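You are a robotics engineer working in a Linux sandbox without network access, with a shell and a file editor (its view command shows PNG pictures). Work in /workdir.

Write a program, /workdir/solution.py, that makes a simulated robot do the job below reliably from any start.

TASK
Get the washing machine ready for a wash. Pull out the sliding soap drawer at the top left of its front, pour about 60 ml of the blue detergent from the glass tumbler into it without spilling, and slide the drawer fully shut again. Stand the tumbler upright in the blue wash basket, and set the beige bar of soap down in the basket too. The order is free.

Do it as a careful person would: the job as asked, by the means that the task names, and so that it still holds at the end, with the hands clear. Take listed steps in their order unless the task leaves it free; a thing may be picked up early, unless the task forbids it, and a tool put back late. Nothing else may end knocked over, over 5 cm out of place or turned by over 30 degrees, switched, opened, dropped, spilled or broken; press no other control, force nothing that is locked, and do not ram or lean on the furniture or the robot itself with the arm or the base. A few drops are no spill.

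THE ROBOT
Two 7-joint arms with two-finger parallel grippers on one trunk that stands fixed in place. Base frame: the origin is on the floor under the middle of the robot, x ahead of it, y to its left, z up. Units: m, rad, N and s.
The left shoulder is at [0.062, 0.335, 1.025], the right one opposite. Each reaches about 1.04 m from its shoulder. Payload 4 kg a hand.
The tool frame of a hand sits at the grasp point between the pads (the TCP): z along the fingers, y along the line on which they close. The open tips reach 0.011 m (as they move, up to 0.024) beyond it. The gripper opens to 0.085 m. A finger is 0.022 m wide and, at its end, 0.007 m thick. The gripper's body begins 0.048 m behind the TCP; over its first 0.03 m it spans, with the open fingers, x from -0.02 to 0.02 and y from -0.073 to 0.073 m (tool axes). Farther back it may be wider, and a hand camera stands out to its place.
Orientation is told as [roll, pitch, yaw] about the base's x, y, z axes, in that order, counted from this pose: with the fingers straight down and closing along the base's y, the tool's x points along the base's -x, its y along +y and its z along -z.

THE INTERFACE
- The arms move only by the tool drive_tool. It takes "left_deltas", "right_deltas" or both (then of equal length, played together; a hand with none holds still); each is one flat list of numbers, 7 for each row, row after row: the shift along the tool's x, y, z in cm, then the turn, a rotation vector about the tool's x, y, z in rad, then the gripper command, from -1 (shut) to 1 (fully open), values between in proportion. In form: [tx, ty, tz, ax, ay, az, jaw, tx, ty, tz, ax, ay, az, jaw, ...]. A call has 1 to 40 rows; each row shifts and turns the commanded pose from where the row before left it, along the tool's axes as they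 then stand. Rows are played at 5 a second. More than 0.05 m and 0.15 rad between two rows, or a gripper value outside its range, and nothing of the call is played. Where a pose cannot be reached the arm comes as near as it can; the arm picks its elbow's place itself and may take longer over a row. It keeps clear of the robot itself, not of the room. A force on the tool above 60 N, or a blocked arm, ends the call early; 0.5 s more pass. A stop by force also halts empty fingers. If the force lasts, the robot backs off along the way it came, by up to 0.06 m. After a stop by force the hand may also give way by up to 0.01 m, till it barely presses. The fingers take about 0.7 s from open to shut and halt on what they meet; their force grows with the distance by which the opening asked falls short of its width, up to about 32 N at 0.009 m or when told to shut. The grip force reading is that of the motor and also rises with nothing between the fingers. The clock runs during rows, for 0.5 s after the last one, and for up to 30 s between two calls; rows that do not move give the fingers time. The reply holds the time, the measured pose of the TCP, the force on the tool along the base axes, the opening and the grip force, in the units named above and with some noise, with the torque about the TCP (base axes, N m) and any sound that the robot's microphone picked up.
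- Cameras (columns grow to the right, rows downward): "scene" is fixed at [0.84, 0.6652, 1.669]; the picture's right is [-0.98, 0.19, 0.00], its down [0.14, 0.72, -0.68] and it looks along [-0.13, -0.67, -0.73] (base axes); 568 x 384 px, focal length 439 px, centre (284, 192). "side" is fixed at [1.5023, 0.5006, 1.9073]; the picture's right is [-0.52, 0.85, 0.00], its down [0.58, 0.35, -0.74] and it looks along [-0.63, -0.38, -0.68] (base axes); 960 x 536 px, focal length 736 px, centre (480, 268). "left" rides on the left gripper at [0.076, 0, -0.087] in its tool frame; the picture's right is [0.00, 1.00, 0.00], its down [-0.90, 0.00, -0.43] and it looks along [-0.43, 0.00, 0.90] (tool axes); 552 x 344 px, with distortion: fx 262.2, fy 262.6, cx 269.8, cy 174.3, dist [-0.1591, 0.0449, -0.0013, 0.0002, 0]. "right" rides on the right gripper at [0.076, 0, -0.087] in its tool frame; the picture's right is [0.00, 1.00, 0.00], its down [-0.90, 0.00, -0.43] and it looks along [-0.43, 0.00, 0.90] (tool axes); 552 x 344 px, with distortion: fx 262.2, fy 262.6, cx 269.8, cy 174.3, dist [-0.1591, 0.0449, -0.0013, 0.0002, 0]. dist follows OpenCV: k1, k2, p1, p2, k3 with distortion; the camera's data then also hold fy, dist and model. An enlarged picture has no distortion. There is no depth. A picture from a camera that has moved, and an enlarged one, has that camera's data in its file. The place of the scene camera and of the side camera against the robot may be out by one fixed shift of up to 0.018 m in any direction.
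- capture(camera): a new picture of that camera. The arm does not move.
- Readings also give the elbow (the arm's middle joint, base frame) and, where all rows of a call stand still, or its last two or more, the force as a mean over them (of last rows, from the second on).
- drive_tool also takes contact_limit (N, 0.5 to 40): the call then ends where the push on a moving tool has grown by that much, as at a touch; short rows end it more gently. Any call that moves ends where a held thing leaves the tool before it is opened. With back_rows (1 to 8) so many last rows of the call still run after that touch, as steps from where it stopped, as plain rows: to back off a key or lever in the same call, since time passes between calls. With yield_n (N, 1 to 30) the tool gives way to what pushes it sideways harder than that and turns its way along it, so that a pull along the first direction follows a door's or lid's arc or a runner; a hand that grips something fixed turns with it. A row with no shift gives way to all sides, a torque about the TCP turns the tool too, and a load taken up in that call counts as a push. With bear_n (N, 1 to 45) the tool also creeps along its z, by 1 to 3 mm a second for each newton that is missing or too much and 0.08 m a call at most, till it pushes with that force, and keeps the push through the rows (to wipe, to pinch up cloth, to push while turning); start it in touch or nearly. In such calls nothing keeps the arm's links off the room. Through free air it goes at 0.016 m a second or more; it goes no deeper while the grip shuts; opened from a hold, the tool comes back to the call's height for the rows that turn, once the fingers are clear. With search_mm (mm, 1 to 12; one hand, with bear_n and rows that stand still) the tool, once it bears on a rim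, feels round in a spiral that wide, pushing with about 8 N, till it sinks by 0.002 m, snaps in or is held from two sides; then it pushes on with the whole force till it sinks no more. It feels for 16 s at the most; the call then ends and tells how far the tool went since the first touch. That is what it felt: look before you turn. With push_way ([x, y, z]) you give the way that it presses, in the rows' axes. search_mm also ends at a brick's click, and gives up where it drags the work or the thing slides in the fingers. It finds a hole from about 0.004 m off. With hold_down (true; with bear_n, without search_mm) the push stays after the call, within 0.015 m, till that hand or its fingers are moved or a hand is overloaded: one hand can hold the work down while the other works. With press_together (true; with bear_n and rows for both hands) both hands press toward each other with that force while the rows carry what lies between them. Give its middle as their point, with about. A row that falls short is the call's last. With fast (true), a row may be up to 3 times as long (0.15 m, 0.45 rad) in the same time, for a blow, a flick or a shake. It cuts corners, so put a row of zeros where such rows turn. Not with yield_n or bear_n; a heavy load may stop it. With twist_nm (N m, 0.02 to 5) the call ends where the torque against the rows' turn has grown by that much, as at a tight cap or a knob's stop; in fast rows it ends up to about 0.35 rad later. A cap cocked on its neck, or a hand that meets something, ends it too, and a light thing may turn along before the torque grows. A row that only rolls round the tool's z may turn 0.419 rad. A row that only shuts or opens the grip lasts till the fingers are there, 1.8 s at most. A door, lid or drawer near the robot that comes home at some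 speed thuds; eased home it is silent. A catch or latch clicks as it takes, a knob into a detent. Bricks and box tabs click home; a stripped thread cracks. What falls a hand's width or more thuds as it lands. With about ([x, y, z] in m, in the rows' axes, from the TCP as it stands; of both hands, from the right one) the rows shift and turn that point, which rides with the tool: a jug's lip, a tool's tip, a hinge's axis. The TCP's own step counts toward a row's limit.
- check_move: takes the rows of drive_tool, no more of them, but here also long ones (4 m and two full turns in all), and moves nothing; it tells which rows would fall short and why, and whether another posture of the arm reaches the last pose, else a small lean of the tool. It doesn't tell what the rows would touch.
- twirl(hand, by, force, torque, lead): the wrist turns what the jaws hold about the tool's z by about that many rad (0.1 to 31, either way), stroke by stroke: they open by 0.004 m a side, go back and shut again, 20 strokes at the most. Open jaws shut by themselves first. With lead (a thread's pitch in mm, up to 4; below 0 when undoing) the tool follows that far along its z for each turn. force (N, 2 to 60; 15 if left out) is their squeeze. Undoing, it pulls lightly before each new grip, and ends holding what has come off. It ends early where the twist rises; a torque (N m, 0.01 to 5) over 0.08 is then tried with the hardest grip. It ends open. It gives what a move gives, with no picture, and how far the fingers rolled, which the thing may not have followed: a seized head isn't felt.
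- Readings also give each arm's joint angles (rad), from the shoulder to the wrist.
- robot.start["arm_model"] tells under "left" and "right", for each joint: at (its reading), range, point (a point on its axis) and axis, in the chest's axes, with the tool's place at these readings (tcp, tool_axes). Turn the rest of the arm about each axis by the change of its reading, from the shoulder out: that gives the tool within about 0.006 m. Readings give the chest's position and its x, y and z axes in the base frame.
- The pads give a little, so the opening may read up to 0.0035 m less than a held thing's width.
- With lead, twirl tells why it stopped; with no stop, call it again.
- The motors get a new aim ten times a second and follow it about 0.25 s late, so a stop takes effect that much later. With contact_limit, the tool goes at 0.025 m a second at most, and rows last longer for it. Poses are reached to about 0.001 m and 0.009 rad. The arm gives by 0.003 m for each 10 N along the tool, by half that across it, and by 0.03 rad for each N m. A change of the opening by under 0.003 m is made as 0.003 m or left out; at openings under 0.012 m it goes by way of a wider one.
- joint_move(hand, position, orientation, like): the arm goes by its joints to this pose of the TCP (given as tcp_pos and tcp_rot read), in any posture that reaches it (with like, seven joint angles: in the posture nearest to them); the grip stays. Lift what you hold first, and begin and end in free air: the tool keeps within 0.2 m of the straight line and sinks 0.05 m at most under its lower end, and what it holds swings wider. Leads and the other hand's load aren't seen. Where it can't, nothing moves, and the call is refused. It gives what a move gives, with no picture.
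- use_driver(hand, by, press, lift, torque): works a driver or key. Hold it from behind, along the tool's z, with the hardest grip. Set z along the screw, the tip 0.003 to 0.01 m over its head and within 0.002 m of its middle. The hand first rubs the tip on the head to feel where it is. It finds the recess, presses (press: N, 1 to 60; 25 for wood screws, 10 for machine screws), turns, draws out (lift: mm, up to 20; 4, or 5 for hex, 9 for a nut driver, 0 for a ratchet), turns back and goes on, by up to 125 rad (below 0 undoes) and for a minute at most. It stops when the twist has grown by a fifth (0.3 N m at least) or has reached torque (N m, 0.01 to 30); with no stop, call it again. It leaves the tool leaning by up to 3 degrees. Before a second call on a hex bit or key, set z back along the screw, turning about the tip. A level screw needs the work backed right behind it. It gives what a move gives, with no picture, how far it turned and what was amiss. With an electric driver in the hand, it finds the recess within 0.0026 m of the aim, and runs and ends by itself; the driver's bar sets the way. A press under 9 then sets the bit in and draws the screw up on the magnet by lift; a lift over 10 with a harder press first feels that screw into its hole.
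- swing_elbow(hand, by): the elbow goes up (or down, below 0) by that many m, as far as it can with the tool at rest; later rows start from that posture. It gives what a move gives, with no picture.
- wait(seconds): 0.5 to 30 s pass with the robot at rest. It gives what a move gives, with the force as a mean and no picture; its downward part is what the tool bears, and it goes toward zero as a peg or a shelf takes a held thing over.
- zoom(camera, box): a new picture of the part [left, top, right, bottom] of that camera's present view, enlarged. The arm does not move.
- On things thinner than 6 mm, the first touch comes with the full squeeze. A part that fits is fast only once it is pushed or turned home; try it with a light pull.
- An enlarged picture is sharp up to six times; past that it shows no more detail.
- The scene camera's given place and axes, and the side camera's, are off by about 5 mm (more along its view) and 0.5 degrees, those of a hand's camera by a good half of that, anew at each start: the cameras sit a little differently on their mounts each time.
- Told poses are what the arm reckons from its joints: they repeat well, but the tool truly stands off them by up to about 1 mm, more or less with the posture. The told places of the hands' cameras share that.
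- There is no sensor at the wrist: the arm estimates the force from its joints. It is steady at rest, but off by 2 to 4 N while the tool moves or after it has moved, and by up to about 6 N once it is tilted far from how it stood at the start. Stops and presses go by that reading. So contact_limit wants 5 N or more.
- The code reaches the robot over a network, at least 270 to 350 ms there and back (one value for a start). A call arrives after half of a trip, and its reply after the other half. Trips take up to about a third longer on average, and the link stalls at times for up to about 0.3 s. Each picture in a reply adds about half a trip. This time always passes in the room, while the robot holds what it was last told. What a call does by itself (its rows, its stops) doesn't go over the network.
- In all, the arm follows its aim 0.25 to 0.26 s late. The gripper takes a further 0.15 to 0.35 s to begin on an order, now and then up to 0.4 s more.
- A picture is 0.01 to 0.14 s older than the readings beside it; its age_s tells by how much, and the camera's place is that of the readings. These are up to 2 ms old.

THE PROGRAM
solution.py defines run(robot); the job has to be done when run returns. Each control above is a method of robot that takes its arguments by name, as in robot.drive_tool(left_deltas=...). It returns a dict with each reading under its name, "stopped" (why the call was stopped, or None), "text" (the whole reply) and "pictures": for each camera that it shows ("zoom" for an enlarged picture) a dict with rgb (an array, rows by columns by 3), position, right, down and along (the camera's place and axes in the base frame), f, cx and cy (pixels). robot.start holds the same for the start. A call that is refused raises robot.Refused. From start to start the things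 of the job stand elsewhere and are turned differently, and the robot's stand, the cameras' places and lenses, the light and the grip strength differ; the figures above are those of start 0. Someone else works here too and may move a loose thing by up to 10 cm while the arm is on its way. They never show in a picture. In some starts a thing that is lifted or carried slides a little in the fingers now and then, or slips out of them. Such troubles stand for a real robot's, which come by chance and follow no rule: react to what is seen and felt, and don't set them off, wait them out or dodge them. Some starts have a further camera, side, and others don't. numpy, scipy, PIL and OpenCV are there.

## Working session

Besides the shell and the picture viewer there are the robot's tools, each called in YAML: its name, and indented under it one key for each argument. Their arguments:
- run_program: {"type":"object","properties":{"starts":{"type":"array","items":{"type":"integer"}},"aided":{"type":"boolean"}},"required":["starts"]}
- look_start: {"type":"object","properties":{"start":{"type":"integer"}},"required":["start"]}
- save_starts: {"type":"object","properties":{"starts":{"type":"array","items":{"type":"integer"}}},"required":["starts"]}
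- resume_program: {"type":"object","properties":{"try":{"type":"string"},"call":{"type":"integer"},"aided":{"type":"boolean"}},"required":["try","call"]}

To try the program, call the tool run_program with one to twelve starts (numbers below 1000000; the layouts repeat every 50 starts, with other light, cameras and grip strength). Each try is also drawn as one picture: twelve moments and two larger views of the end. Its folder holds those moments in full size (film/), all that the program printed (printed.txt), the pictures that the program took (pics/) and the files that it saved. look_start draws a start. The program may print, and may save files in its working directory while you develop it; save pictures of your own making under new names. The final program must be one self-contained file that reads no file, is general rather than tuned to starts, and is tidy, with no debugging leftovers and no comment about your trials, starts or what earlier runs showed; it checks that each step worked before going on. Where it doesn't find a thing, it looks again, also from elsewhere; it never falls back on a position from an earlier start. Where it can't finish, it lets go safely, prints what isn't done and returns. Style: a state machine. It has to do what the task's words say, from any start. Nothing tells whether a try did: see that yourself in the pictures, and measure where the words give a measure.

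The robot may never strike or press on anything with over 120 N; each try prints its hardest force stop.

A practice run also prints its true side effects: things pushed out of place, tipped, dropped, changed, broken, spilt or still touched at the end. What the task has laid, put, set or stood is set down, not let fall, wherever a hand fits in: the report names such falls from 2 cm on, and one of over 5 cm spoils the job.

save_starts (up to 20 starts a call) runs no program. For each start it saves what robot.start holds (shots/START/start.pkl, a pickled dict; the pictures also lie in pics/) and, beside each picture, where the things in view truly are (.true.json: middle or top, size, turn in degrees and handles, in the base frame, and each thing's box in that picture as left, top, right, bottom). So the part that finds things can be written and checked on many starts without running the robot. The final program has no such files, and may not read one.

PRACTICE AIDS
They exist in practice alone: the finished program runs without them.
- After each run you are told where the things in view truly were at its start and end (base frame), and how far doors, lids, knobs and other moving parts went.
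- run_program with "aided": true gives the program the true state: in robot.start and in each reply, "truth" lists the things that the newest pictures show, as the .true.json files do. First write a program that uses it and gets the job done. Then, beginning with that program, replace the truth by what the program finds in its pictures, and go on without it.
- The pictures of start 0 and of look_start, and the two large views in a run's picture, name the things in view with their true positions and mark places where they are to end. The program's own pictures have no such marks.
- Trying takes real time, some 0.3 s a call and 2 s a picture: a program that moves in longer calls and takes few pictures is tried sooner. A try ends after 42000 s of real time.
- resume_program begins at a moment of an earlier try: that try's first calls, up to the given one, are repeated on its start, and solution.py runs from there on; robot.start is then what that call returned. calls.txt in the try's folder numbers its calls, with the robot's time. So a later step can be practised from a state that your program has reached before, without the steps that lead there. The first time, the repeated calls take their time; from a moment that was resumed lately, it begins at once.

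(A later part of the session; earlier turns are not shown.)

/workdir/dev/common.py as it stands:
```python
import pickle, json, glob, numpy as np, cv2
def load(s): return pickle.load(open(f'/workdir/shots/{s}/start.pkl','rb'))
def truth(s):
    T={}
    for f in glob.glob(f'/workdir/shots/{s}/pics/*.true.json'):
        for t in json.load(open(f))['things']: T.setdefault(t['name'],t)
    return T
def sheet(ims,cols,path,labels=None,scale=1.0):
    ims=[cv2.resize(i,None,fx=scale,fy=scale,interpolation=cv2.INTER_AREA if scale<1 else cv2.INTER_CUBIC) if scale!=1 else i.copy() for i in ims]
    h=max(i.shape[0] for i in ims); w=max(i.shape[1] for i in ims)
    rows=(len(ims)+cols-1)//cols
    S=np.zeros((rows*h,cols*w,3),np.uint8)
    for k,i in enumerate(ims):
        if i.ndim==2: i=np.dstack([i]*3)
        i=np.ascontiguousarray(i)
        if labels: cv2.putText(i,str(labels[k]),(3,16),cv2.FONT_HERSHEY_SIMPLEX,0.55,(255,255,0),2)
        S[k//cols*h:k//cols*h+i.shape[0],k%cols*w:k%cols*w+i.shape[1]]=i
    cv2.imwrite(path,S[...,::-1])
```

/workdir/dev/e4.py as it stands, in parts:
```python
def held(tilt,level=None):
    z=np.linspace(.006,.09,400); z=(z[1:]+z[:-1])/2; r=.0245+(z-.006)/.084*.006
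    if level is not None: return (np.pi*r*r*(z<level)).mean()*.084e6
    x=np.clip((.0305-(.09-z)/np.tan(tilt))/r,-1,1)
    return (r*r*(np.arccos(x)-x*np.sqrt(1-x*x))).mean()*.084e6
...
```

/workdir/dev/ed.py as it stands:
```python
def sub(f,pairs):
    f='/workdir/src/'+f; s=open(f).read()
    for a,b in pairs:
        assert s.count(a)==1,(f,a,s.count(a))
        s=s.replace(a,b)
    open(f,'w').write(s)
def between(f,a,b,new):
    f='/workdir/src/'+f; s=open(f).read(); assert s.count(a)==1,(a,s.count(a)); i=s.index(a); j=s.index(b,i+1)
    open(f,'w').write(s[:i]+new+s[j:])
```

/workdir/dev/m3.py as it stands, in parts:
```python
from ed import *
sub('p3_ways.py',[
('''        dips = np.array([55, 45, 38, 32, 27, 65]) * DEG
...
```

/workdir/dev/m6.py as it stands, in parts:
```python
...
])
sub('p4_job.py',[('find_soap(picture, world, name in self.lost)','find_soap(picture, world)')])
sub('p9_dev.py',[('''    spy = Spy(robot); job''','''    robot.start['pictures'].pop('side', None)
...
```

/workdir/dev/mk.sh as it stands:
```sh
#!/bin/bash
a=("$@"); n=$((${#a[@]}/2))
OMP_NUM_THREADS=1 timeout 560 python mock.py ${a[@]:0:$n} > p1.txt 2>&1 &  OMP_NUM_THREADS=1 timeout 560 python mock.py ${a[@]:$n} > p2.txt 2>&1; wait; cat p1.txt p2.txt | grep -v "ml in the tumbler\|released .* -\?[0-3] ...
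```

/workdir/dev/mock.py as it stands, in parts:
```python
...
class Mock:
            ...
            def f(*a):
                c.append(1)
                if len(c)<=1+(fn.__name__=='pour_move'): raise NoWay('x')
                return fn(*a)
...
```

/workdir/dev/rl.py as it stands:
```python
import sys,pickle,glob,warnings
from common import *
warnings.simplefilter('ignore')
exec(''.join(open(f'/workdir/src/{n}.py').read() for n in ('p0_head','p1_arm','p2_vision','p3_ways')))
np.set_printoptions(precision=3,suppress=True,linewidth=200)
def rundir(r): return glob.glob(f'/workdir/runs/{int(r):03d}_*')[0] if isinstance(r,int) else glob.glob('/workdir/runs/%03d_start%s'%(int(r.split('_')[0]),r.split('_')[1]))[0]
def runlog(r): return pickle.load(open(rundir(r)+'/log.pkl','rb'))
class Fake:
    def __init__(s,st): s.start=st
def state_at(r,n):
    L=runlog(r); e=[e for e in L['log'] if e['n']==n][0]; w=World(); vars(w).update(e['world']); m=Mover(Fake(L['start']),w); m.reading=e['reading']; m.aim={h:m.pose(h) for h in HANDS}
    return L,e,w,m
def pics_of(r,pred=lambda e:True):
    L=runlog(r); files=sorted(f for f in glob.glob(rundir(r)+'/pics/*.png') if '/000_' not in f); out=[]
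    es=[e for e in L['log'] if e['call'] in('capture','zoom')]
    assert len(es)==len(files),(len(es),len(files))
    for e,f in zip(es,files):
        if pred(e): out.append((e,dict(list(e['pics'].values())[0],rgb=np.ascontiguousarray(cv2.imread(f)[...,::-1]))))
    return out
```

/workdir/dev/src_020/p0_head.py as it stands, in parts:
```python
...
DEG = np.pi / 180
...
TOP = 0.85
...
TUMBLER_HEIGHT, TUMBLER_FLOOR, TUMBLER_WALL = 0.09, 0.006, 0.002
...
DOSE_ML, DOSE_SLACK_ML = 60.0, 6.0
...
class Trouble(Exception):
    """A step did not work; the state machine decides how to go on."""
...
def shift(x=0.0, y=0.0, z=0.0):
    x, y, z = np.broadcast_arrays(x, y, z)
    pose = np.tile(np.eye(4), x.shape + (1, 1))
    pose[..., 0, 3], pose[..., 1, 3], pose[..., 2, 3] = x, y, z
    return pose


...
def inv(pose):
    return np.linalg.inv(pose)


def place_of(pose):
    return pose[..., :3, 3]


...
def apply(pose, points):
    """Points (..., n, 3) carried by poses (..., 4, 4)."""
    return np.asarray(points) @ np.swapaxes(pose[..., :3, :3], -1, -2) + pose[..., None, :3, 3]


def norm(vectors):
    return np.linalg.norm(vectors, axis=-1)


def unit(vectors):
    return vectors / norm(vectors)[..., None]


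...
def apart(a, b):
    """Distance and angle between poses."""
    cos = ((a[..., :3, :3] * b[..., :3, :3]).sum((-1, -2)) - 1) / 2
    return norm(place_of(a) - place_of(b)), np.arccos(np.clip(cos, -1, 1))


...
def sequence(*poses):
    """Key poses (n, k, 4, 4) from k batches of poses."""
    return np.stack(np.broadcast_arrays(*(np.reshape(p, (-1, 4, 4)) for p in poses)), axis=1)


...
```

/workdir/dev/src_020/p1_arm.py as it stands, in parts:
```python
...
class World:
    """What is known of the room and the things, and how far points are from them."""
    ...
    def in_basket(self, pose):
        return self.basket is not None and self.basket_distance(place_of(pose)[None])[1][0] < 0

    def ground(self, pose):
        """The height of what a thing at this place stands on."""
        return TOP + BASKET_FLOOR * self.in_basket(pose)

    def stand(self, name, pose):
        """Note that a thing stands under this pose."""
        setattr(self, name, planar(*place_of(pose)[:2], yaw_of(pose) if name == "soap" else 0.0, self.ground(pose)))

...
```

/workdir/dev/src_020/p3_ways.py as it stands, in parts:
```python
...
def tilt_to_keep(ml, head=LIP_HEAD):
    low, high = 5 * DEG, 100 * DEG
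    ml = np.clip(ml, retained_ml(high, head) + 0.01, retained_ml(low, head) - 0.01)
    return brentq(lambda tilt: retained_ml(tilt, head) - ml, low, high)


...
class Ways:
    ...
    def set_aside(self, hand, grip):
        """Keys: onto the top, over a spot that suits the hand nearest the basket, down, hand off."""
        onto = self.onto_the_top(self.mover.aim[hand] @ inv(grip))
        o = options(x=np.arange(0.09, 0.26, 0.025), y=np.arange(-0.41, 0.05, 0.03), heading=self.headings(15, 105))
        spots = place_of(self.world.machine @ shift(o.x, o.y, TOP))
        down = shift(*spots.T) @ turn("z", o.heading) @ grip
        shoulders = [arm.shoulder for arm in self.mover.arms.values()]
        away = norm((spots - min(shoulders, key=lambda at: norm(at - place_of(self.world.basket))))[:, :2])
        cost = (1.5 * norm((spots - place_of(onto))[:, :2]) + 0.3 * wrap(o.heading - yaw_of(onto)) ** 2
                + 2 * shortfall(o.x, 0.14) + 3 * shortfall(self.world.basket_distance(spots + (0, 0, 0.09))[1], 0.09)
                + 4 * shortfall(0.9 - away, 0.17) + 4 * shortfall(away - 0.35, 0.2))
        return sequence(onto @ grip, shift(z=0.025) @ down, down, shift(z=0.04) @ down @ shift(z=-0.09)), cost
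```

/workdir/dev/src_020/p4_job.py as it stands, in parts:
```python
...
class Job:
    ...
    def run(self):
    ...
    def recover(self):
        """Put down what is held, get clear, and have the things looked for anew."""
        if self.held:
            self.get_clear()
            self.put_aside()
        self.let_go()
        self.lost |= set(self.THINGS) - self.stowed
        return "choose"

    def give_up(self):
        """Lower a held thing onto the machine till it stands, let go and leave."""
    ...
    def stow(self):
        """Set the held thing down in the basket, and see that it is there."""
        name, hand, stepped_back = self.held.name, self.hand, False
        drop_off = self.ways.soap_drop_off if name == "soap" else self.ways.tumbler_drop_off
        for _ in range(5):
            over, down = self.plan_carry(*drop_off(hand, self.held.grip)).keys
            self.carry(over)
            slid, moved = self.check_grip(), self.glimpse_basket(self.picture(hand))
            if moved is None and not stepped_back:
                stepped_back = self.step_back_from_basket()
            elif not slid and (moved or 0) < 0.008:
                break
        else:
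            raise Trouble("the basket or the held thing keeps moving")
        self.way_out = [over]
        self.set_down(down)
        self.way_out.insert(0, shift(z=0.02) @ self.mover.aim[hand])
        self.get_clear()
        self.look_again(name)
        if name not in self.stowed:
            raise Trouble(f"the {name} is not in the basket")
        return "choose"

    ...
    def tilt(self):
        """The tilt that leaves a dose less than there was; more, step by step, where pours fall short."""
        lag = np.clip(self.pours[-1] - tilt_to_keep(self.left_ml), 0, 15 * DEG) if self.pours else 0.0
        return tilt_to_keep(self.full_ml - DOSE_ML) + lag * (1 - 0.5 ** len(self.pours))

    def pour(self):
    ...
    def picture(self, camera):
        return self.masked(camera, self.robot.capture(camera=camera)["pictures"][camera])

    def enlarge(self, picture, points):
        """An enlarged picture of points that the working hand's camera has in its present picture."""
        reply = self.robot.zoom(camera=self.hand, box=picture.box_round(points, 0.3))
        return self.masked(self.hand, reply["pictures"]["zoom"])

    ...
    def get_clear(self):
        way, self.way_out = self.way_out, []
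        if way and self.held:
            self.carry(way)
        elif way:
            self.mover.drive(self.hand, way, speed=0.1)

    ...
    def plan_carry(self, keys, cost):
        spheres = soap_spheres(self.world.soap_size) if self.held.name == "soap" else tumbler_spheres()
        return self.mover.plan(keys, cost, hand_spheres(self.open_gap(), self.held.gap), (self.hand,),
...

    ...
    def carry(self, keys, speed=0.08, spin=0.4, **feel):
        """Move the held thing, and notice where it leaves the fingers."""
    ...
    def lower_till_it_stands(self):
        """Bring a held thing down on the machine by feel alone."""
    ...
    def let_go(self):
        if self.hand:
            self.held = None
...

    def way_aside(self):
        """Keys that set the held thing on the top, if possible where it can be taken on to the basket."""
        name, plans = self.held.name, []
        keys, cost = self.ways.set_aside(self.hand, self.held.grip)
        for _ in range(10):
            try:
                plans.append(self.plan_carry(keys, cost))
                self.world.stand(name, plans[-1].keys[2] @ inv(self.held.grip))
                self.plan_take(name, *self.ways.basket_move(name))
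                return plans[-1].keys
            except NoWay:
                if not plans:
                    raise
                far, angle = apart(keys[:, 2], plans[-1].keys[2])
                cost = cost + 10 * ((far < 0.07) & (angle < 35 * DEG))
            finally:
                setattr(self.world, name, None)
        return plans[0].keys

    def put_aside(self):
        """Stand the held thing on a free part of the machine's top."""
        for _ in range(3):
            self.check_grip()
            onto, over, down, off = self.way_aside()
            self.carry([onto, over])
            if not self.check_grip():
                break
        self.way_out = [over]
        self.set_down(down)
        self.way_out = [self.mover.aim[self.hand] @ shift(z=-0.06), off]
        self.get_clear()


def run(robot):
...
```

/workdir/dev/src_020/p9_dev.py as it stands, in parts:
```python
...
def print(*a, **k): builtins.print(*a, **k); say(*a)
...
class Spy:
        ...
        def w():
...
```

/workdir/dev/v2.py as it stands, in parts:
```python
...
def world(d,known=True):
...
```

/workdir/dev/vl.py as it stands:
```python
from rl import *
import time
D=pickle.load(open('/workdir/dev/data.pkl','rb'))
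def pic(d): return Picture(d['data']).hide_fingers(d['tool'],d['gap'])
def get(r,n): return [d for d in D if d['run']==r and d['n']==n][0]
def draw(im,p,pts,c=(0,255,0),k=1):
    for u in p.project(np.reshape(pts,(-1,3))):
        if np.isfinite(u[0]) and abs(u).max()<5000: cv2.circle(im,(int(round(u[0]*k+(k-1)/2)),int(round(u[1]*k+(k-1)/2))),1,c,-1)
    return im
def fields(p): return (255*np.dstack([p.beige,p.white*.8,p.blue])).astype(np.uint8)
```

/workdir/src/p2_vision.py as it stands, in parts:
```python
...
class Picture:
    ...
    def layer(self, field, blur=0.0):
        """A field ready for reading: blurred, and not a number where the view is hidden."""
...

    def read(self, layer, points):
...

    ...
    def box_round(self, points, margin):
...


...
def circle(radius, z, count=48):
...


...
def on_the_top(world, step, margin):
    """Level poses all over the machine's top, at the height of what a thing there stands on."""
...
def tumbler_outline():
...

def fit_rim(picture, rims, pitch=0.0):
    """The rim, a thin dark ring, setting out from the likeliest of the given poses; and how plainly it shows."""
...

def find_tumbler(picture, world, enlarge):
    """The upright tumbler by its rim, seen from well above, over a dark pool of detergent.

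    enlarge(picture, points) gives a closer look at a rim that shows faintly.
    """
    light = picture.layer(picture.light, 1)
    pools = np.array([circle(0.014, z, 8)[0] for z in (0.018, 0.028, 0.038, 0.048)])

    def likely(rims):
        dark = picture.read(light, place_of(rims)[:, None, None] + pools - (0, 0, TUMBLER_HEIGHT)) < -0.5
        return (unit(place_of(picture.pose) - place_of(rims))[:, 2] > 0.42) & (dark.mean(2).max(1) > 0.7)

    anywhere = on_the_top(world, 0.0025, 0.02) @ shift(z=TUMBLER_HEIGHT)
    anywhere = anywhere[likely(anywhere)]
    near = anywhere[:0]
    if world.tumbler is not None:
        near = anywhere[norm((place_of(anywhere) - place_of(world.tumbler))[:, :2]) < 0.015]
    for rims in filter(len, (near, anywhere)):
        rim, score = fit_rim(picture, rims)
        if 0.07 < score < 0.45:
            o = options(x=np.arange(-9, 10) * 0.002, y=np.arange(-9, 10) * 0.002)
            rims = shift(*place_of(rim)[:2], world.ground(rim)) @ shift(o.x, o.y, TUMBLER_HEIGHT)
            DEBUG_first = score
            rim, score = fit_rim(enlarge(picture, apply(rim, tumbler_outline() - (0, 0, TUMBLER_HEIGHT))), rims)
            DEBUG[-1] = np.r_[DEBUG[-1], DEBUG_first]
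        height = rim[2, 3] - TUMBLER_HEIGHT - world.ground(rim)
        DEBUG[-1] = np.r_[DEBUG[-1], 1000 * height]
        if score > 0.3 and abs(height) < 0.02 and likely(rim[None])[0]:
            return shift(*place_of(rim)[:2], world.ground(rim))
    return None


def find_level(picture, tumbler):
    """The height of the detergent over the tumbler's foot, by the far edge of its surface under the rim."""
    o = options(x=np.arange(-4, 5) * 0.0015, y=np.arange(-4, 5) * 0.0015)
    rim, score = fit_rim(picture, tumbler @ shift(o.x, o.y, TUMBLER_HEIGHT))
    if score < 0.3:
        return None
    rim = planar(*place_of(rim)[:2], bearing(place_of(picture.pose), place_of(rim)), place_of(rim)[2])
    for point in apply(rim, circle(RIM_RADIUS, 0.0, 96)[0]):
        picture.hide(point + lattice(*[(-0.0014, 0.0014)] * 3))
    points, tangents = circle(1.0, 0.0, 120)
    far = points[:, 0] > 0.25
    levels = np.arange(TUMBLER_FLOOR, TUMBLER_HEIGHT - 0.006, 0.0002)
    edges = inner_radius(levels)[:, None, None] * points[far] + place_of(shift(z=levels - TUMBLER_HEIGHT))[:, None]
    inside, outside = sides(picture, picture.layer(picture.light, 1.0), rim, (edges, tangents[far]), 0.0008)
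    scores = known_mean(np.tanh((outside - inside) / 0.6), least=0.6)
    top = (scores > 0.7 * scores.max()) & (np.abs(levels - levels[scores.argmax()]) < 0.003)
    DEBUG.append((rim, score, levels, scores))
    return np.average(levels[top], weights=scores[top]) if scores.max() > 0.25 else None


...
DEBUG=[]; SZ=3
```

```bash
cd /workdir/dev; cp src_020/p2_vision.py ../src/p2_vision.py; ls ../runs/020_start93/pics/*.png | head -40 | xargs -n1 basename | tr '\n' ' '; python - <<'E'
from common import *
fs=[f for f in sorted(glob.glob('/workdir/runs/020_start93/pics/*.png')) if '/000_' not in f][2:22]
sheet([cv2.resize(cv2.imread(f)[...,::-1],(552,344)) for f in fs],4,'a.png',[f[-14:-4] for f in fs],0.72)
E
cat mock.py | head -150
```

```text
000_left.png 000_right.png 000_scene.png 000_side.png 007_scene.png 008_side.png 013_right.png 014_right.png 016_zoom.png 024_left.png 025_zoom.png 032_right.png 034_zoom.png 037_right.png 038_zoom.png 047_left.png 048_zoom.png 051_left.png 053_left.png 056_left.png 060_left.png 062_left.png 065_left.png 068_left.png 069_left.png 071_left.png 072_left.png 079_left.png 080_left.png 091_right.png 092_zoom.png 103_left.png 104_zoom.png 112_right.png 114_zoom.png 118_right.png 119_zoom.png 122_right.png 123_zoom.png 151_right.png """Kinematic stand-in for the robot: exercises the state machine with the finders replaced by the truth."""
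import sys,time,warnings,traceback
from common import *
warnings.simplefilter('ignore')
exec(''.join(open(f'/workdir/src/{n}.py').read() for n in ('p0_head','p1_arm','p2_vision','p3_ways','p4_job')))
np.set_printoptions(precision=3,suppress=True,linewidth=200)
def true_world(T):
    w=World(); d=T['washing machine soap drawer']; a=unit(np.array(d['axis'])); h=np.array(d['handles'][0])-a*d['now']
    w.machine=planar(h[0],h[1],np.arctan2(-a[1],-a[0]))@shift(-.002)
    f=lambda n:planar(*T[n]['centre'][:2],T[n]['yaw']*DEG,TOP)
    w.basket=f('wash basket'); w.soap=f('laundry soap'); w.tumbler=planar(*T['detergent tumbler']['centre'][:2],0,TOP); return w
class Mock:
    class Refused(Exception): pass
    def __init__(s,n,fault):
        s.start=load(n); s.w=true_world(truth(n)); s.m=Mover(s,World()); s.q={h:s.m.joints(h) for h in HANDS}; s.gap={h:.085 for h in HANDS}; s.F={h:0 for h in HANDS}
        s.cmd={h:s.tool(h) for h in HANDS}; s.held=None; s.ml=110; s.n=0; s.fault=fault; s.rng=np.random.default_rng(n); s.done=False; s.least=1; s.cam=inv(s.m.pose('left'))@Picture(s.start['pictures']['left']).pose
        s.which=s.rng.choice(['soap','tumbler','basket'] if fault=='move' else ['soap','tumbler']); s.z=s.rng.uniform(.005,.1)
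    def tool(s,h): return s.m.arms[h].forward(s.q[h][None])[0][0]
    def reply(s,stopped=None,**k):
        r=dict(stopped=stopped,**k); s.n+=1
        for h in HANDS:
            P=s.tool(h); r[h+'_tcp_pos']=list(P[:3,3]); r[h+'_tcp_rot']=Rotation.from_matrix(P[:3,:3]@Mover.DOWN).as_euler('xyz'); r[h+'_joint angles']=list(s.q[h]); r[h+'_finger_gap']=s.gap[h]; r[h+'_gripper_force']=s.F[h]
        return r
    def disturb(s,h):
        t=getattr(s.w,s.which); P=s.tool(h)
        if s.done or not s.fault: return
        if s.fault=='move' and not(s.held and s.held[0]==s.which) and norm(place_of(P)-place_of(t))<.2:
            for _ in range(500):
                a=s.rng.uniform(0,6.3); new=shift(.09*np.cos(a),.09*np.sin(a))@t; l=place_of(inv(s.w.machine)@new); m=.15 if s.which=='basket' else .05
                setattr(s.w,s.which,new)
                ok=TOP_X[0]+m<l[0]<TOP_X[1]-m and TOP_Y[0]+m<l[1]<TOP_Y[1]-m and norm(place_of(s.w.soap)-place_of(s.w.tumbler))>.1 and all(abs(s.w.basket_distance(place_of(x)[None]+(0,0,.1))[1][0])>.05 for x in(s.w.soap,s.w.tumbler)) and not(s.which!='basket' and s.w.in_basket(new))
                if ok: print('  ! moved',s.which); break
                setattr(s.w,s.which,t)
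            s.done=True
        if s.fault in('slip','slide') and s.held and s.held[0]==s.which and t[2,3]>TOP+min(s.z,.02 if s.which=='tumbler' else 1):
            s.done=True; print('  !',s.fault,s.which,round(t[2,3]-TOP,3))
            if s.fault=='slip': s.drop(h); s.gap[h]=s.asked; return 'the held thing left the tool'
            new=shift(z=-min(.015,t[2,3]-TOP))@t; setattr(s.w,s.which,new); s.held=(s.which,inv(P)@new)
    def drop(s,h):
        name=s.held[0]; s.held=None; s.F[h]=0
        if name!='drawer':
            t=getattr(s.w,name); g=s.w.ground(t); print(f'  released {name} {1000*(t[2,3]-g):.0f} mm up'); setattr(s.w,name,planar(*t[:2,3],yaw_of(t)*(name=='soap'),g))
    def joint_move(s,hand,position,orientation,like):
        s.q[hand]=np.array(like); s.cmd[hand]=s.tool(hand); s.disturb(hand); return s.reply()
    def wait(s,seconds): return s.reply()
    def drive_tool(s,contact_limit=None,**k):
        (key,rows),=k.items(); h=key[:-7]; rows=np.reshape(rows,(-1,7)); assert len(rows)<=40 and norm(rows[:,:3]).max()<=5 and norm(rows[:,3:6]).max()<=.15,rows; extra={}
        for r in rows:
            st=shift(*r[:3]/100); st[:3,:3]=Rotation.from_rotvec(r[3:6]).as_matrix(); s.cmd[h]=s.cmd[h]@st; s.q[h]=s.m.arms[h].pursue(s.q[h][None],s.cmd[h][None],3)[0]; P=s.tool(h); stop=None
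            was=s.gap[h]; s.asked=g=(r[6]+1)/2*.085; L=inv(s.w.machine)@P
            if s.held and g>s.gap[h]: s.drop(h)
            if not s.held:
                s.gap[h]=g
                for name,w,c in(('soap',.053,(0,0,.03)),('tumbler',.058,(0,0,.06))):
                    if g<w and was>g+1e-6 and norm(apply(getattr(s.w,name),[c])[0]-place_of(P))<.035: s.held=(name,inv(P)@getattr(s.w,name)); s.gap[h]=w; s.F[h]=8
                x=tips_x(L,0)
                if abs(L[2,3]-HANDLE_Z)<.02 and abs(L[1,3])<.05 and x>-s.w.drawer_out and g==0:
                    if not r[:3].any(): s.held=('drawer',L[0,3]+s.w.drawer_out); s.gap[h]=.022
                    elif r[2]>0:
                        if s.w.drawer_out and x>0: extra['heard']='click'
                        s.w.drawer_out=max(-x,0); stop='as much as was asked' if x>0 else None
            if s.held and s.held[0]=='drawer': s.w.drawer_out=s.held[1]-L[0,3]
            elif s.held:
                t=P@s.held[1]; setattr(s.w,s.held[0],t)
                if t[2,3]<s.w.ground(t)-.0005 and s.w.distance(place_of(t)[None],('soap','tumbler'))[0]<.01 and t[2,2]>.9 and contact_limit: stop='as much as was asked'
                if s.held[0]=='tumbler' and t[2,2]<.99: s.ml=min(s.ml,retained_ml(np.arccos(t[2,2])))
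            stop=stop or s.disturb(h)
            if stop: s.cmd[h]=P; return s.reply(stop,**extra)
        return s.reply(**extra)
    def capture(s,camera):
        d=dict(s.start['pictures'][camera])
        if camera in HANDS: C=s.tool(camera)@s.cam; d.update(position=C[:3,3],right=C[:3,0],down=C[:3,1],along=C[:3,2])
        return dict(pictures={camera:d,'zoom':d})
    def zoom(s,camera,box): return s.capture(camera)
def vis(p,pts): return np.isfinite(p.read(p.layer(p.light),pts)).mean()
find_machine_roughly=lambda ps:R.w.machine@planar(.02,-.02,.03)
find_machine=lambda p,r:R.w.machine@shift(.003)
find_basket=lambda p,w,glimpse=False:R.w.basket if vis(p,apply(R.w.basket,rounded_rectangle(BASKET_RIM,.05,.11)[0]))>(.2 if glimpse else .55) else None
find_soap=lambda p,w:(R.w.soap if vis(p,apply(R.w.soap,soap_outline(SOAP)))>.6 else None,SOAP)
find_tumbler=lambda p,w,e:R.w.tumbler if vis(p,apply(R.w.tumbler,tumbler_outline()[24:]))>.7 else None
find_level=lambda p,t:brentq(lambda l:volume_ml(l)-R.ml,.007,.09)
find_held_soap=lambda *a:R.w.soap
find_held_tumbler=lambda *a:R.w.tumbler
for a in sys.argv[1:]:
    n,_,fault=a.partition(':'); R=Mock(int(n),fault); t=time.time(); print('==',a); job=Job(R)
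    if fault=='nearer':
        def once(fn):
            c=[]
            def f(*a):
                c.append(1)
                if len(c)<=1+(fn.__name__=='pour_move'): raise NoWay('x')
                return fn(*a)
            return f
        for k in('soap_move','pour_move'): setattr(job.ways,k,once(getattr(job.ways,k)))
    if fault=='giveup': job.plan_carry=lambda *a:(_ for _ in()).throw(Trouble('x'))
    try: job.run()
    except Exception: traceback.print_exc()
    print(f'  calls {R.n} ml {R.ml:.0f} drawer {R.w.drawer_out:.3f} in',R.w.in_basket(R.w.soap),R.w.in_basket(R.w.tumbler),f'{time.time()-t:.0f}s',flush=True)
```

View /workdir/dev/a.png

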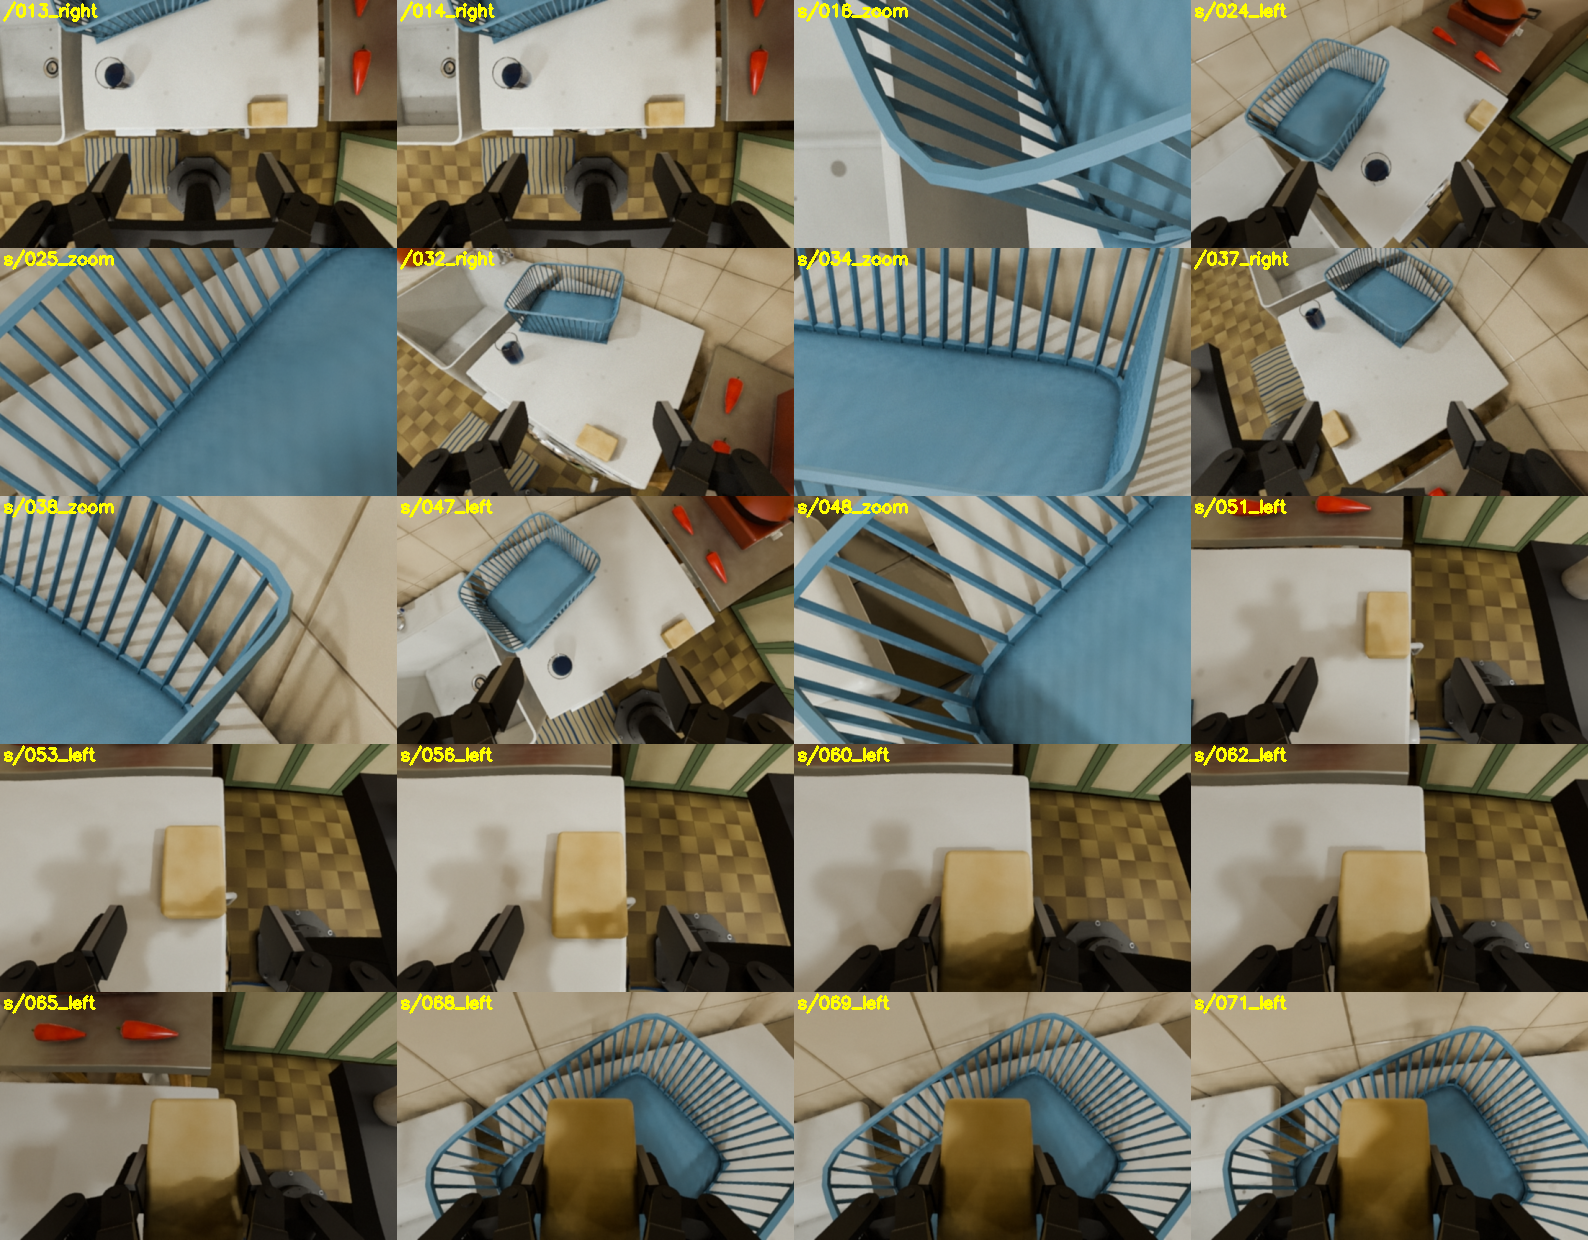

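```bash
cd /workdir/dev; cat e1.py; cat cache2.py; python - <<'E'
import pickle
D=pickle.load(open('data.pkl','rb')); print(len(D),D[0].keys())
E
cat ../runs/020_start93/pics/024_left.json
```

```text
"""errors of the three finders against the true start places, for pictures before the thing was first touched"""
from vl import *
N={'basket':'wash basket','soap':'laundry soap','tumbler':'detergent tumbler'}
what=sys.argv[1]; rows=[]; touched=set()
for d in D:
    if not d['run'].startswith(('15','16','18')): continue
    if d['held'] and d['held']['name']==what: touched.add(d['run'])
    if d['run'] in touched or d['call']!='capture' or d['state']=='measure_machine' or d['held']: continue
    T=truth(int(d['run'].split('_')[1])%50).get(N[what])
    if T is None: continue
    t=planar(*T['centre'][:2],T['yaw']*DEG,TOP); w=World(); vars(w).update(d['world']); p=pic(d); DEBUG.clear()
    pts=apply(t,{'soap':soap_outline(SOAP),'tumbler':tumbler_outline()[24:],'basket':rounded_rectangle(BASKET_RIM,.05,.11)[0]}[what])
    if np.isfinite(p.read(p.layer(p.light),pts)).mean()<.7: continue
    size=SOAP
    if what=='soap': w.soap_size=SOAP; m,size=find_soap(p,w,*([True] if len(sys.argv)>2 else []))
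    elif what=='tumbler': m=find_tumbler(p,w,lambda p,x:p)
    else: m=find_basket(p,w)
    dist=norm(place_of(t)-place_of(p.pose))
    if m is None or size!=SOAP: print(d['run'],d['n'],'miss',round(dist,2),size,DEBUG[-1].round(2) if DEBUG else ''); continue
    e=place_of(inv(planar(*place_of(t)[:2],bearing(place_of(p.pose),place_of(t))))@m)[:2]*1000
    if norm(e)>25: continue
    rows.append([dist,*e,*DEBUG[-1][:4]])
R=np.array([r[:6] for r in rows])
for name,k in (('near',R[:,0]<.3),('far',R[:,0]>=.3)):
    if k.any(): print(what,name,k.sum(),'mean',R[k,1:3].mean(0).round(1),'sd',R[k,1:3].std(0).round(1),'max',abs(R[k,1:3]).max(0).round(),'scores',np.sort(R[k,3])[:5].round(2),'margin',np.sort(R[k,3]-R[k,4:6].max(1))[:5].round(2))
k=R[:,0]<.3; print('flat-side near pct',np.percentile(R[k,3]-R[k,4],[0,10,50,90]).round(2),'far',np.percentile(R[~k,3]-R[~k,4],[0,10,50,90]).round(2))
"""Adds pictures of unaided runs to data.pkl; the 'truth' is the program's own last estimate before each pick-up."""
from rl import *
from cache import tool_of
def items(r):
    L=runlog(r); log=L['log']; P={e['n']:p for e,p in pics_of(r)}; out=[]; cur={k:log[-1]['world'][k] for k in('machine','basket','soap','tumbler')}; true={}; blank={k:False for k in cur}
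    for e in log[::-1]:
        for k in('soap','tumbler'):
            if e['held'] and e['held']['name']==k: blank[k]=True
            elif blank[k] and e['world'][k] is not None: cur[k]=e['world'][k]; blank[k]=False
        true[e['n']]=dict(cur)
    for e in log:
        if e['n'] in P and e['kw']['camera'] in HANDS:
            h=e['kw']['camera']; tool=tool_of(e['reading'],h); key=(e['call'],tuple(tool[:3].round(2).ravel()))
            if key in [o['key'] for o in out[-6:]]: continue
            out.append(dict(key=key,run=r,n=e['n'],call=e['call'],state=e['state'],stack=e['stack'],hand=h,tool=tool,gap=e['reading'][h+'_finger_gap'],held=e['held'],world=e['world'],data=P[e['n']],true=true[e['n']]))
    return out
D=pickle.load(open('data.pkl','rb'))
for r in sys.argv[1:]:
    it=items(r); print(r,len(it)); D=[d for d in D if d['run']!=r]+it
pickle.dump(D,open('data.pkl','wb'))
1244 dict_keys(['key', 'run', 'n', 'call', 'state', 'stack', 'hand', 'tool', 'gap', 'held', 'world', 'data', 'true', 'T', 'seen'])
{"position": [0.5406, 0.2516, 1.3195], "right": [-0.6967, -0.7173, 0.0021], "down": [-0.6248, 0.6054, -0.493], "along": [0.3524, -0.3448, -0.8701], "f": 262.2, "cx": 269.8, "cy": 174.3, "fy": 262.6, "dist": [-0.1591, 0.0449, -0.0013, 0.0002, 0], "model": "radial", "age_s": 0.024}
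```

```bash
cd /workdir/dev; cat > t1.py <<'E'
"""first candidate (before any enlarged look) for the tumbler: old ranking against pool ranking"""
from vl import *
items=[]
seen=set()
for d in D:
    if d['call']!='capture' or d['held'] or d['world']['machine'] is None or d['true'].get('tumbler') is None: continue
    items.append((f"{d['run']}#{d['n']}",d,d['true']['tumbler']))
w93=[e for e in runlog('21_93')['log'] if e['n']==18][0]['world']
for f in('014_right','024_left','032_right','037_right','047_left','091_right'):
    j=json.load(open(f'/workdir/runs/020_start93/pics/{f}.json')); j['rgb']=cv2.imread(f'/workdir/runs/020_start93/pics/{f}.png')[...,::-1]
    items.append(('93 '+f,dict(data=j,tool=shift(z=-5),gap=.085,world=w93),shift(.641,.181,TOP)))
out=[]
for name,d,t in items[int(sys.argv[1])::2]:
    p=pic(d); w=World(); vars(w).update(d['world'])
    if np.isfinite(p.read(p.layer(p.light),apply(t,tumbler_outline()[24:]))).mean()<.8: continue
    sight=place_of(p.pose)-place_of(t)-(0,0,.09)
    if norm(sight)<.25 or unit(sight)[2]<.45: continue
    light=p.layer(p.light,1); pools=np.array([circle(0.014, z, 8)[0] for z in (0.018, 0.028, 0.038, 0.048)])
    rims=on_the_top(w,0.0025,0.02)@shift(z=TUMBLER_HEIGHT)
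    v=p.read(light,place_of(rims)[:,None,None]+pools-(0,0,TUMBLER_HEIGHT))
    ok=(unit(place_of(p.pose)-place_of(rims))[:,2]>.42)&((v<-.5).mean(2).max(1)>.7); rims,v=rims[ok],v[ok]
    def err(rs):
        r,s=fit_rim(p,rs); return norm((place_of(r)-place_of(t))[:2]),s
    around=np.nan_to_num(p.read(light,place_of(rims)[:,None]+circle(.055,.03-TUMBLER_HEIGHT,12)[0]),nan=-2)
    pool=np.nan_to_num(v,nan=0).max(2).min(1)
    blob=np.sort(around,1)[:,4]-pool
    out.append((name,norm(sight),w.in_basket(t),*err(rims),*err(rims[blob>=.75*blob.max()]),*err(rims[blob>=.55*blob.max()]),blob.max()))
pickle.dump(out,open(f't1_{sys.argv[1]}.pkl','wb'))
E
(OMP_NUM_THREADS=1 python t1.py 0 & OMP_NUM_THREADS=1 python t1.py 1; wait); python - <<'E'
import pickle,numpy as np
O=sum((pickle.load(open(f'/workdir/dev/t1_{i}.pkl','rb')) for i in(0,1)),[]); print(len(O))
A=np.array([o[1:] for o in O],float)
for b in(0,1):
    k=A[:,1]==b; print('in basket',b,k.sum(),'hits',[(A[k,c]<.015).sum() for c in(2,4,6)])
for o in O:
    if max(o[3],o[5],o[7])>.015: print(o[0],np.round(o[1:],2))
E
```

```text
91
in basket 0 91 hits [np.int64(70), np.int64(65), np.int64(84)]
in basket 1 0 hits [np.int64(0), np.int64(0), np.int64(0)]
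12_48#8 [ 0.42  0.    0.    0.3   0.04 -0.06  0.    0.32  1.54]
13_31#5 [ 0.41  0.    0.    0.43  0.02 -0.07  0.    0.43  1.65]
13_48#8 [ 0.42  0.    0.    0.31  0.02 -0.09  0.    0.31  1.54]
14_1#7 [ 0.42  0.    0.01  0.45  0.02 -0.1   0.01  0.45  1.51]
14_48#8 [ 0.42  0.    0.    0.31  0.02 -0.12  0.    0.31  1.54]
15_50#17 [ 0.59  0.    0.18  0.17  0.   -0.03  0.   -0.03  1.22]
15_64#15 [0.61 0.   0.27 0.2  0.01 0.05 0.01 0.05 1.28]
15_64#56 [0.57 0.   0.38 0.2  0.01 0.11 0.01 0.11 1.52]
15_98#11 [ 0.42  0.    0.    0.33  0.02 -0.07  0.01  0.36  1.7 ]
16_51#9 [ 0.43  0.    0.    0.47  0.04 -0.05  0.    0.46  1.39]
16_58#31 [ 0.34  0.    0.01  0.64  0.02 -0.02  0.    0.64  1.69]
16_62#10 [ 0.41  0.    0.    0.39  0.02 -0.03  0.    0.39  1.45]
16_62#122 [ 0.39  0.    0.01  0.49  0.02 -0.13  0.33  0.08  0.81]
18_54#14 [0.57 0.   0.29 0.24 0.02 0.17 0.02 0.17 1.35]
18_59#14 [0.6  0.   0.36 0.16 0.   0.1  0.   0.1  1.46]
18_65#11 [0.39 0.   0.23 0.14 0.01 0.13 0.   0.11 1.79]
18_66#10 [0.42 0.   0.16 0.22 0.01 0.13 0.01 0.13 1.3 ]
18_67#10 [0.4  0.   0.4  0.34 0.01 0.27 0.01 0.27 1.75]
93 014_right [0.4  0.   0.17 0.24 0.01 0.19 0.01 0.19 1.69]
93 032_right [0.54 0.   0.32 0.19 0.01 0.17 0.01 0.17 1.22]
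93 047_left [0.48 0.   0.31 0.13 0.03 0.   0.03 0.   1.63]
12_31#5 [ 0.41  0.    0.    0.4   0.02 -0.06  0.    0.4   1.65]
13_1#7 [ 0.42  0.    0.01  0.46  0.02 -0.08  0.01  0.46  1.52]
13_7#10 [ 0.41  0.    0.    0.5   0.02 -0.05  0.01  0.41  1.59]
14_7#10 [ 0.41  0.    0.01  0.39  0.02 -0.07  0.    0.52  1.57]
15_50#10 [ 0.34  0.    0.    0.43  0.02 -0.02  0.    0.43  1.56]
15_53#10 [ 0.42  0.    0.01  0.31  0.02 -0.06  0.01  0.32  1.59]
15_53#49 [ 0.57  0.    0.01  0.26  0.03 -0.03  0.01  0.26  1.76]
15_64#49 [ 0.59  0.    0.27  0.18  0.01 -0.05  0.01 -0.05  1.27]
15_64#60 [0.58 0.   0.39 0.17 0.01 0.09 0.01 0.09 1.28]
15_98#19 [ 0.62  0.    0.36  0.22  0.01 -0.04  0.01 -0.04  1.18]
16_56#18 [0.56 0.   0.44 0.33 0.02 0.11 0.02 0.11 1.23]
16_69#11 [ 0.42  0.    0.14  0.09  0.01 -0.07  0.01 -0.08  1.77]
16_87#13 [ 0.6   0.    0.55  0.1   0.03 -0.05  0.03 -0.05  1.36]
18_54#10 [ 0.41  0.    0.01  0.2   0.03 -0.04  0.01  0.2   1.8 ]
18_57#11 [0.39 0.   0.2  0.11 0.01 0.04 0.01 0.04 1.86]
18_59#10 [ 0.43  0.    0.    0.2   0.02 -0.13  0.    0.2   1.57]
18_61#10 [ 0.41  0.    0.01  0.21  0.02 -0.09  0.01  0.21  1.57]
18_63#143 [ 0.46  0.    0.    0.83  0.41 -0.07  0.    0.83  1.01]
18_66#20 [0.6  0.   0.18 0.16 0.01 0.16 0.01 0.16 1.21]
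93 037_right [0.61 0.   0.41 0.28 0.04 0.25 0.04 0.25 1.22]
93 091_right [0.43 0.   0.46 0.17 0.   0.13 0.32 0.   1.55]
```

```bash
cd /workdir/dev; python - <<'E'
from ed import *
between('p2_vision.py','def find_tumbler(','def find_level(','''def find_tumbler(picture, world, enlarge):
    """The upright tumbler by its rim, seen from well above, over a dark pool of detergent.

    enlarge(picture, points) gives a closer look where a pool shows plainly and its rim does not.
    """
    light = picture.layer(picture.light, 1)
    pools = np.array([circle(0.014, z - TUMBLER_HEIGHT, 8)[0] for z in (0.018, 0.028, 0.038, 0.048)])
    surroundings = circle(0.055, 0.03 - TUMBLER_HEIGHT, 12)[0]

    def likely(rims):
        dark = picture.read(light, place_of(rims)[:, None, None] + pools) < -0.5
        return (unit(place_of(picture.pose) - place_of(rims))[:, 2] > 0.42) & (dark.mean(2).max(1) > 0.7)

    def pool_contrast(rims):
        pool = np.nan_to_num(picture.read(light, place_of(rims)[:, None, None] + pools)).max(2).min(1)
        around = np.nan_to_num(picture.read(light, place_of(rims)[:, None] + surroundings), nan=-2)
        return np.percentile(around, 35, axis=1) - pool

    anywhere = on_the_top(world, 0.0025, 0.02) @ shift(z=TUMBLER_HEIGHT)
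    anywhere = anywhere[likely(anywhere)]
    near = anywhere[:0]
    if world.tumbler is not None:
        near = anywhere[norm((place_of(anywhere) - place_of(world.tumbler))[:, :2]) < 0.015]
    for rims in filter(len, (near, anywhere)):
        (rim, score), contrast = fit_rim(picture, rims), pool_contrast(rims)
        if score < 0.45 and (contrast.max() > 0.9 or score > 0.07):
            guess = rims[contrast.argmax()] if contrast.max() > 0.9 else rim
            rims = rims[norm(place_of(rims) - place_of(guess)) < 0.06]
            DEBUG_first = score
            outlines = apply(rims @ shift(z=-TUMBLER_HEIGHT), tumbler_outline()).reshape(-1, 3)
            rim, score = fit_rim(enlarge(picture, outlines), rims)
            DEBUG[-1] = np.r_[DEBUG[-1], DEBUG_first, contrast.max()]
        height = rim[2, 3] - TUMBLER_HEIGHT - world.ground(rim)
        DEBUG[-1] = np.r_[DEBUG[-1], 1000 * height]
        if score > 0.3 and abs(height) < 0.02 and likely(rim[None])[0]:
            return shift(*place_of(rim)[:2], world.ground(rim))
    return None


''')
sub('p4_job.py',[
('''        for _ in range(5):
            over, down = self.plan_carry(*drop_off(hand, self.held.grip)).keys
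''','''        for slack in 0.004 * np.arange(1, 6):       # each view reads a little differently, so ask less each time
            over, down = self.plan_carry(*drop_off(hand, self.held.grip)).keys
'''),
('elif not slid and (moved or 0) < 0.008:','elif slid < slack and (moved or 0) < slack + 0.004:'),
('''        """The tilt that leaves a dose less than there was; more, step by step, where pours fall short."""
        lag = np.clip(self.pours[-1] - tilt_to_keep(self.left_ml), 0, 15 * DEG) if self.pours else 0.0
        return tilt_to_keep(self.full_ml - DOSE_ML) + lag * (1 - 0.5 ** len(self.pours))
''','''        """The tilt that leaves a dose less than there was; more, step by step, where pours keep falling short."""
        lag = self.pours[-1] - tilt_to_keep(self.left_ml) if self.pours else 0.0
        return tilt_to_keep(self.full_ml - DOSE_ML) + np.clip(lag, 0, min(len(self.pours) ** 2, 15) * DEG)
'''),
('''        if self.held:
            self.get_clear()
            self.put_aside()
        self.let_go()
''','''        if self.held:
            self.get_clear()
            try:
                self.put_aside()
            except NoWay:
                self.lower_till_it_stands()
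        self.let_go()
'''),
('''                self.world.stand(name, plans[-1].keys[2] @ inv(self.held.grip))''','''                self.world.stand(name, plans[-1].keys[-2] @ inv(self.held.grip))'''),
('apart(keys[:, 2], plans[-1].keys[2])','apart(keys[:, -2], plans[-1].keys[-2])'),
('''            onto, over, down, off = self.way_aside()
            self.carry([onto, over])
''','''            onto, high, over, down, off = self.way_aside()
            self.carry([onto, high, over])
'''),
])
sub('p3_ways.py',[
('"""Keys: onto the top, over a spot that suits the hand nearest the basket, down, hand off."""','"""Keys: onto the top, level to a spot that suits the hand nearest the basket, just over it, down, off."""'),
('''        return sequence(onto @ grip, shift(z=0.025) @ down, down, shift(z=0.04) @ down @ shift(z=-0.09)), cost''',
'''        high, over = shift(z=onto[2, 3] - TOP) @ down, shift(z=0.025) @ down
        return sequence(onto @ grip, high, over, down, shift(z=0.04) @ down @ shift(z=-0.09)), cost'''),
])
s=open('mock.py').read()
s=s.replace("    try: job.run()\n","""    if fault in('stow','stow2'):
        def hook(fn=job.glimpse_basket,c=[]):
            def f(p):
                if not c and job.held.name==('soap' if fault=='stow' else 'tumbler'): c.append(1); raise Trouble('x')
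                return fn(p)
            return f
        job.glimpse_basket=hook(c=[]); low=job.lower_till_it_stands; job.lower_till_it_stands=lambda low=low:(print('  BY FEEL'),low())
    try: job.run()
""")
open('mock.py','w').write(s)
E
cat > t2.py <<'E'
exec(open('t1.py').read().split("out=[]")[0])
n=hit=0
for name,d,t in items[int(sys.argv[1])::2]:
    p=pic(d); w=World(); vars(w).update(d['world']); w.tumbler=None
    if np.isfinite(p.read(p.layer(p.light),apply(t,tumbler_outline()[24:]))).mean()<.8: continue
    sight=place_of(p.pose)-place_of(t)-(0,0,.09)
    if norm(sight)<.25 or unit(sight)[2]<.45: continue
    Z=[]; f=find_tumbler(p,w,lambda p,x:(Z.append(x),p)[1]); n+=1
    if Z: 
        c=Z[0].reshape(-1,48,3)[:,:24].mean(1); e=norm((c-place_of(t))[:,:2]).min(); b=p.box_round(Z[0],.3); Z=(e,b[2]-b[0],b[3]-b[1])
        if e>.004 or max(Z[1]/552,Z[2]/344)>.36: print(name,'zoom',np.round(Z,3))
    elif f is None or norm(place_of(f)-place_of(t))>.015: print(name,'miss',f is None)
print(n)
E
(OMP_NUM_THREADS=1 python t2.py 0 & OMP_NUM_THREADS=1 python t2.py 1; wait)
```

```text
16_71#37 zoom [  0.001 127.    124.   ]
45
15_50#10 zoom [  0.001 135.    132.   ]
46
```

```bash
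cd /workdir/dev; ./mk.sh 44:stow 44:stow2 0:stow 1:stow2 2:stow 3:stow2 10:stow 11:stow2 21:stow 21:stow2 31:stow 48:stow2
```

```text
== 44:stow
stow: x
  calls 114 ml 50 drawer 0.000 in True True 7s
== 44:stow2
stow: x
  calls 126 ml 50 drawer 0.000 in True True 7s
== 0:stow
stow: x
  calls 110 ml 50 drawer 0.000 in True True 6s
== 1:stow2
  released soap 10 mm up
stow: x
  calls 103 ml 50 drawer 0.000 in True True 6s
== 2:stow
stow: x
  calls 114 ml 50 drawer 0.000 in True True 10s
== 3:stow2
stow: x
  calls 114 ml 50 drawer 0.000 in True True 6s
== 10:stow
stow: x
  calls 115 ml 50 drawer 0.000 in True True 10s
== 11:stow2
stow: x
  calls 115 ml 50 drawer 0.000 in True True 8s
== 21:stow
stow: x
  calls 115 ml 50 drawer 0.000 in True True 7s
== 21:stow2
stow: x
  calls 112 ml 50 drawer 0.000 in True True 6s
== 31:stow
stow: x
  calls 107 ml 50 drawer 0.000 in True True 10s
== 48:stow2
  released soap 10 mm up
stow: x
  calls 119 ml 50 drawer 0.000 in True True 6s
```

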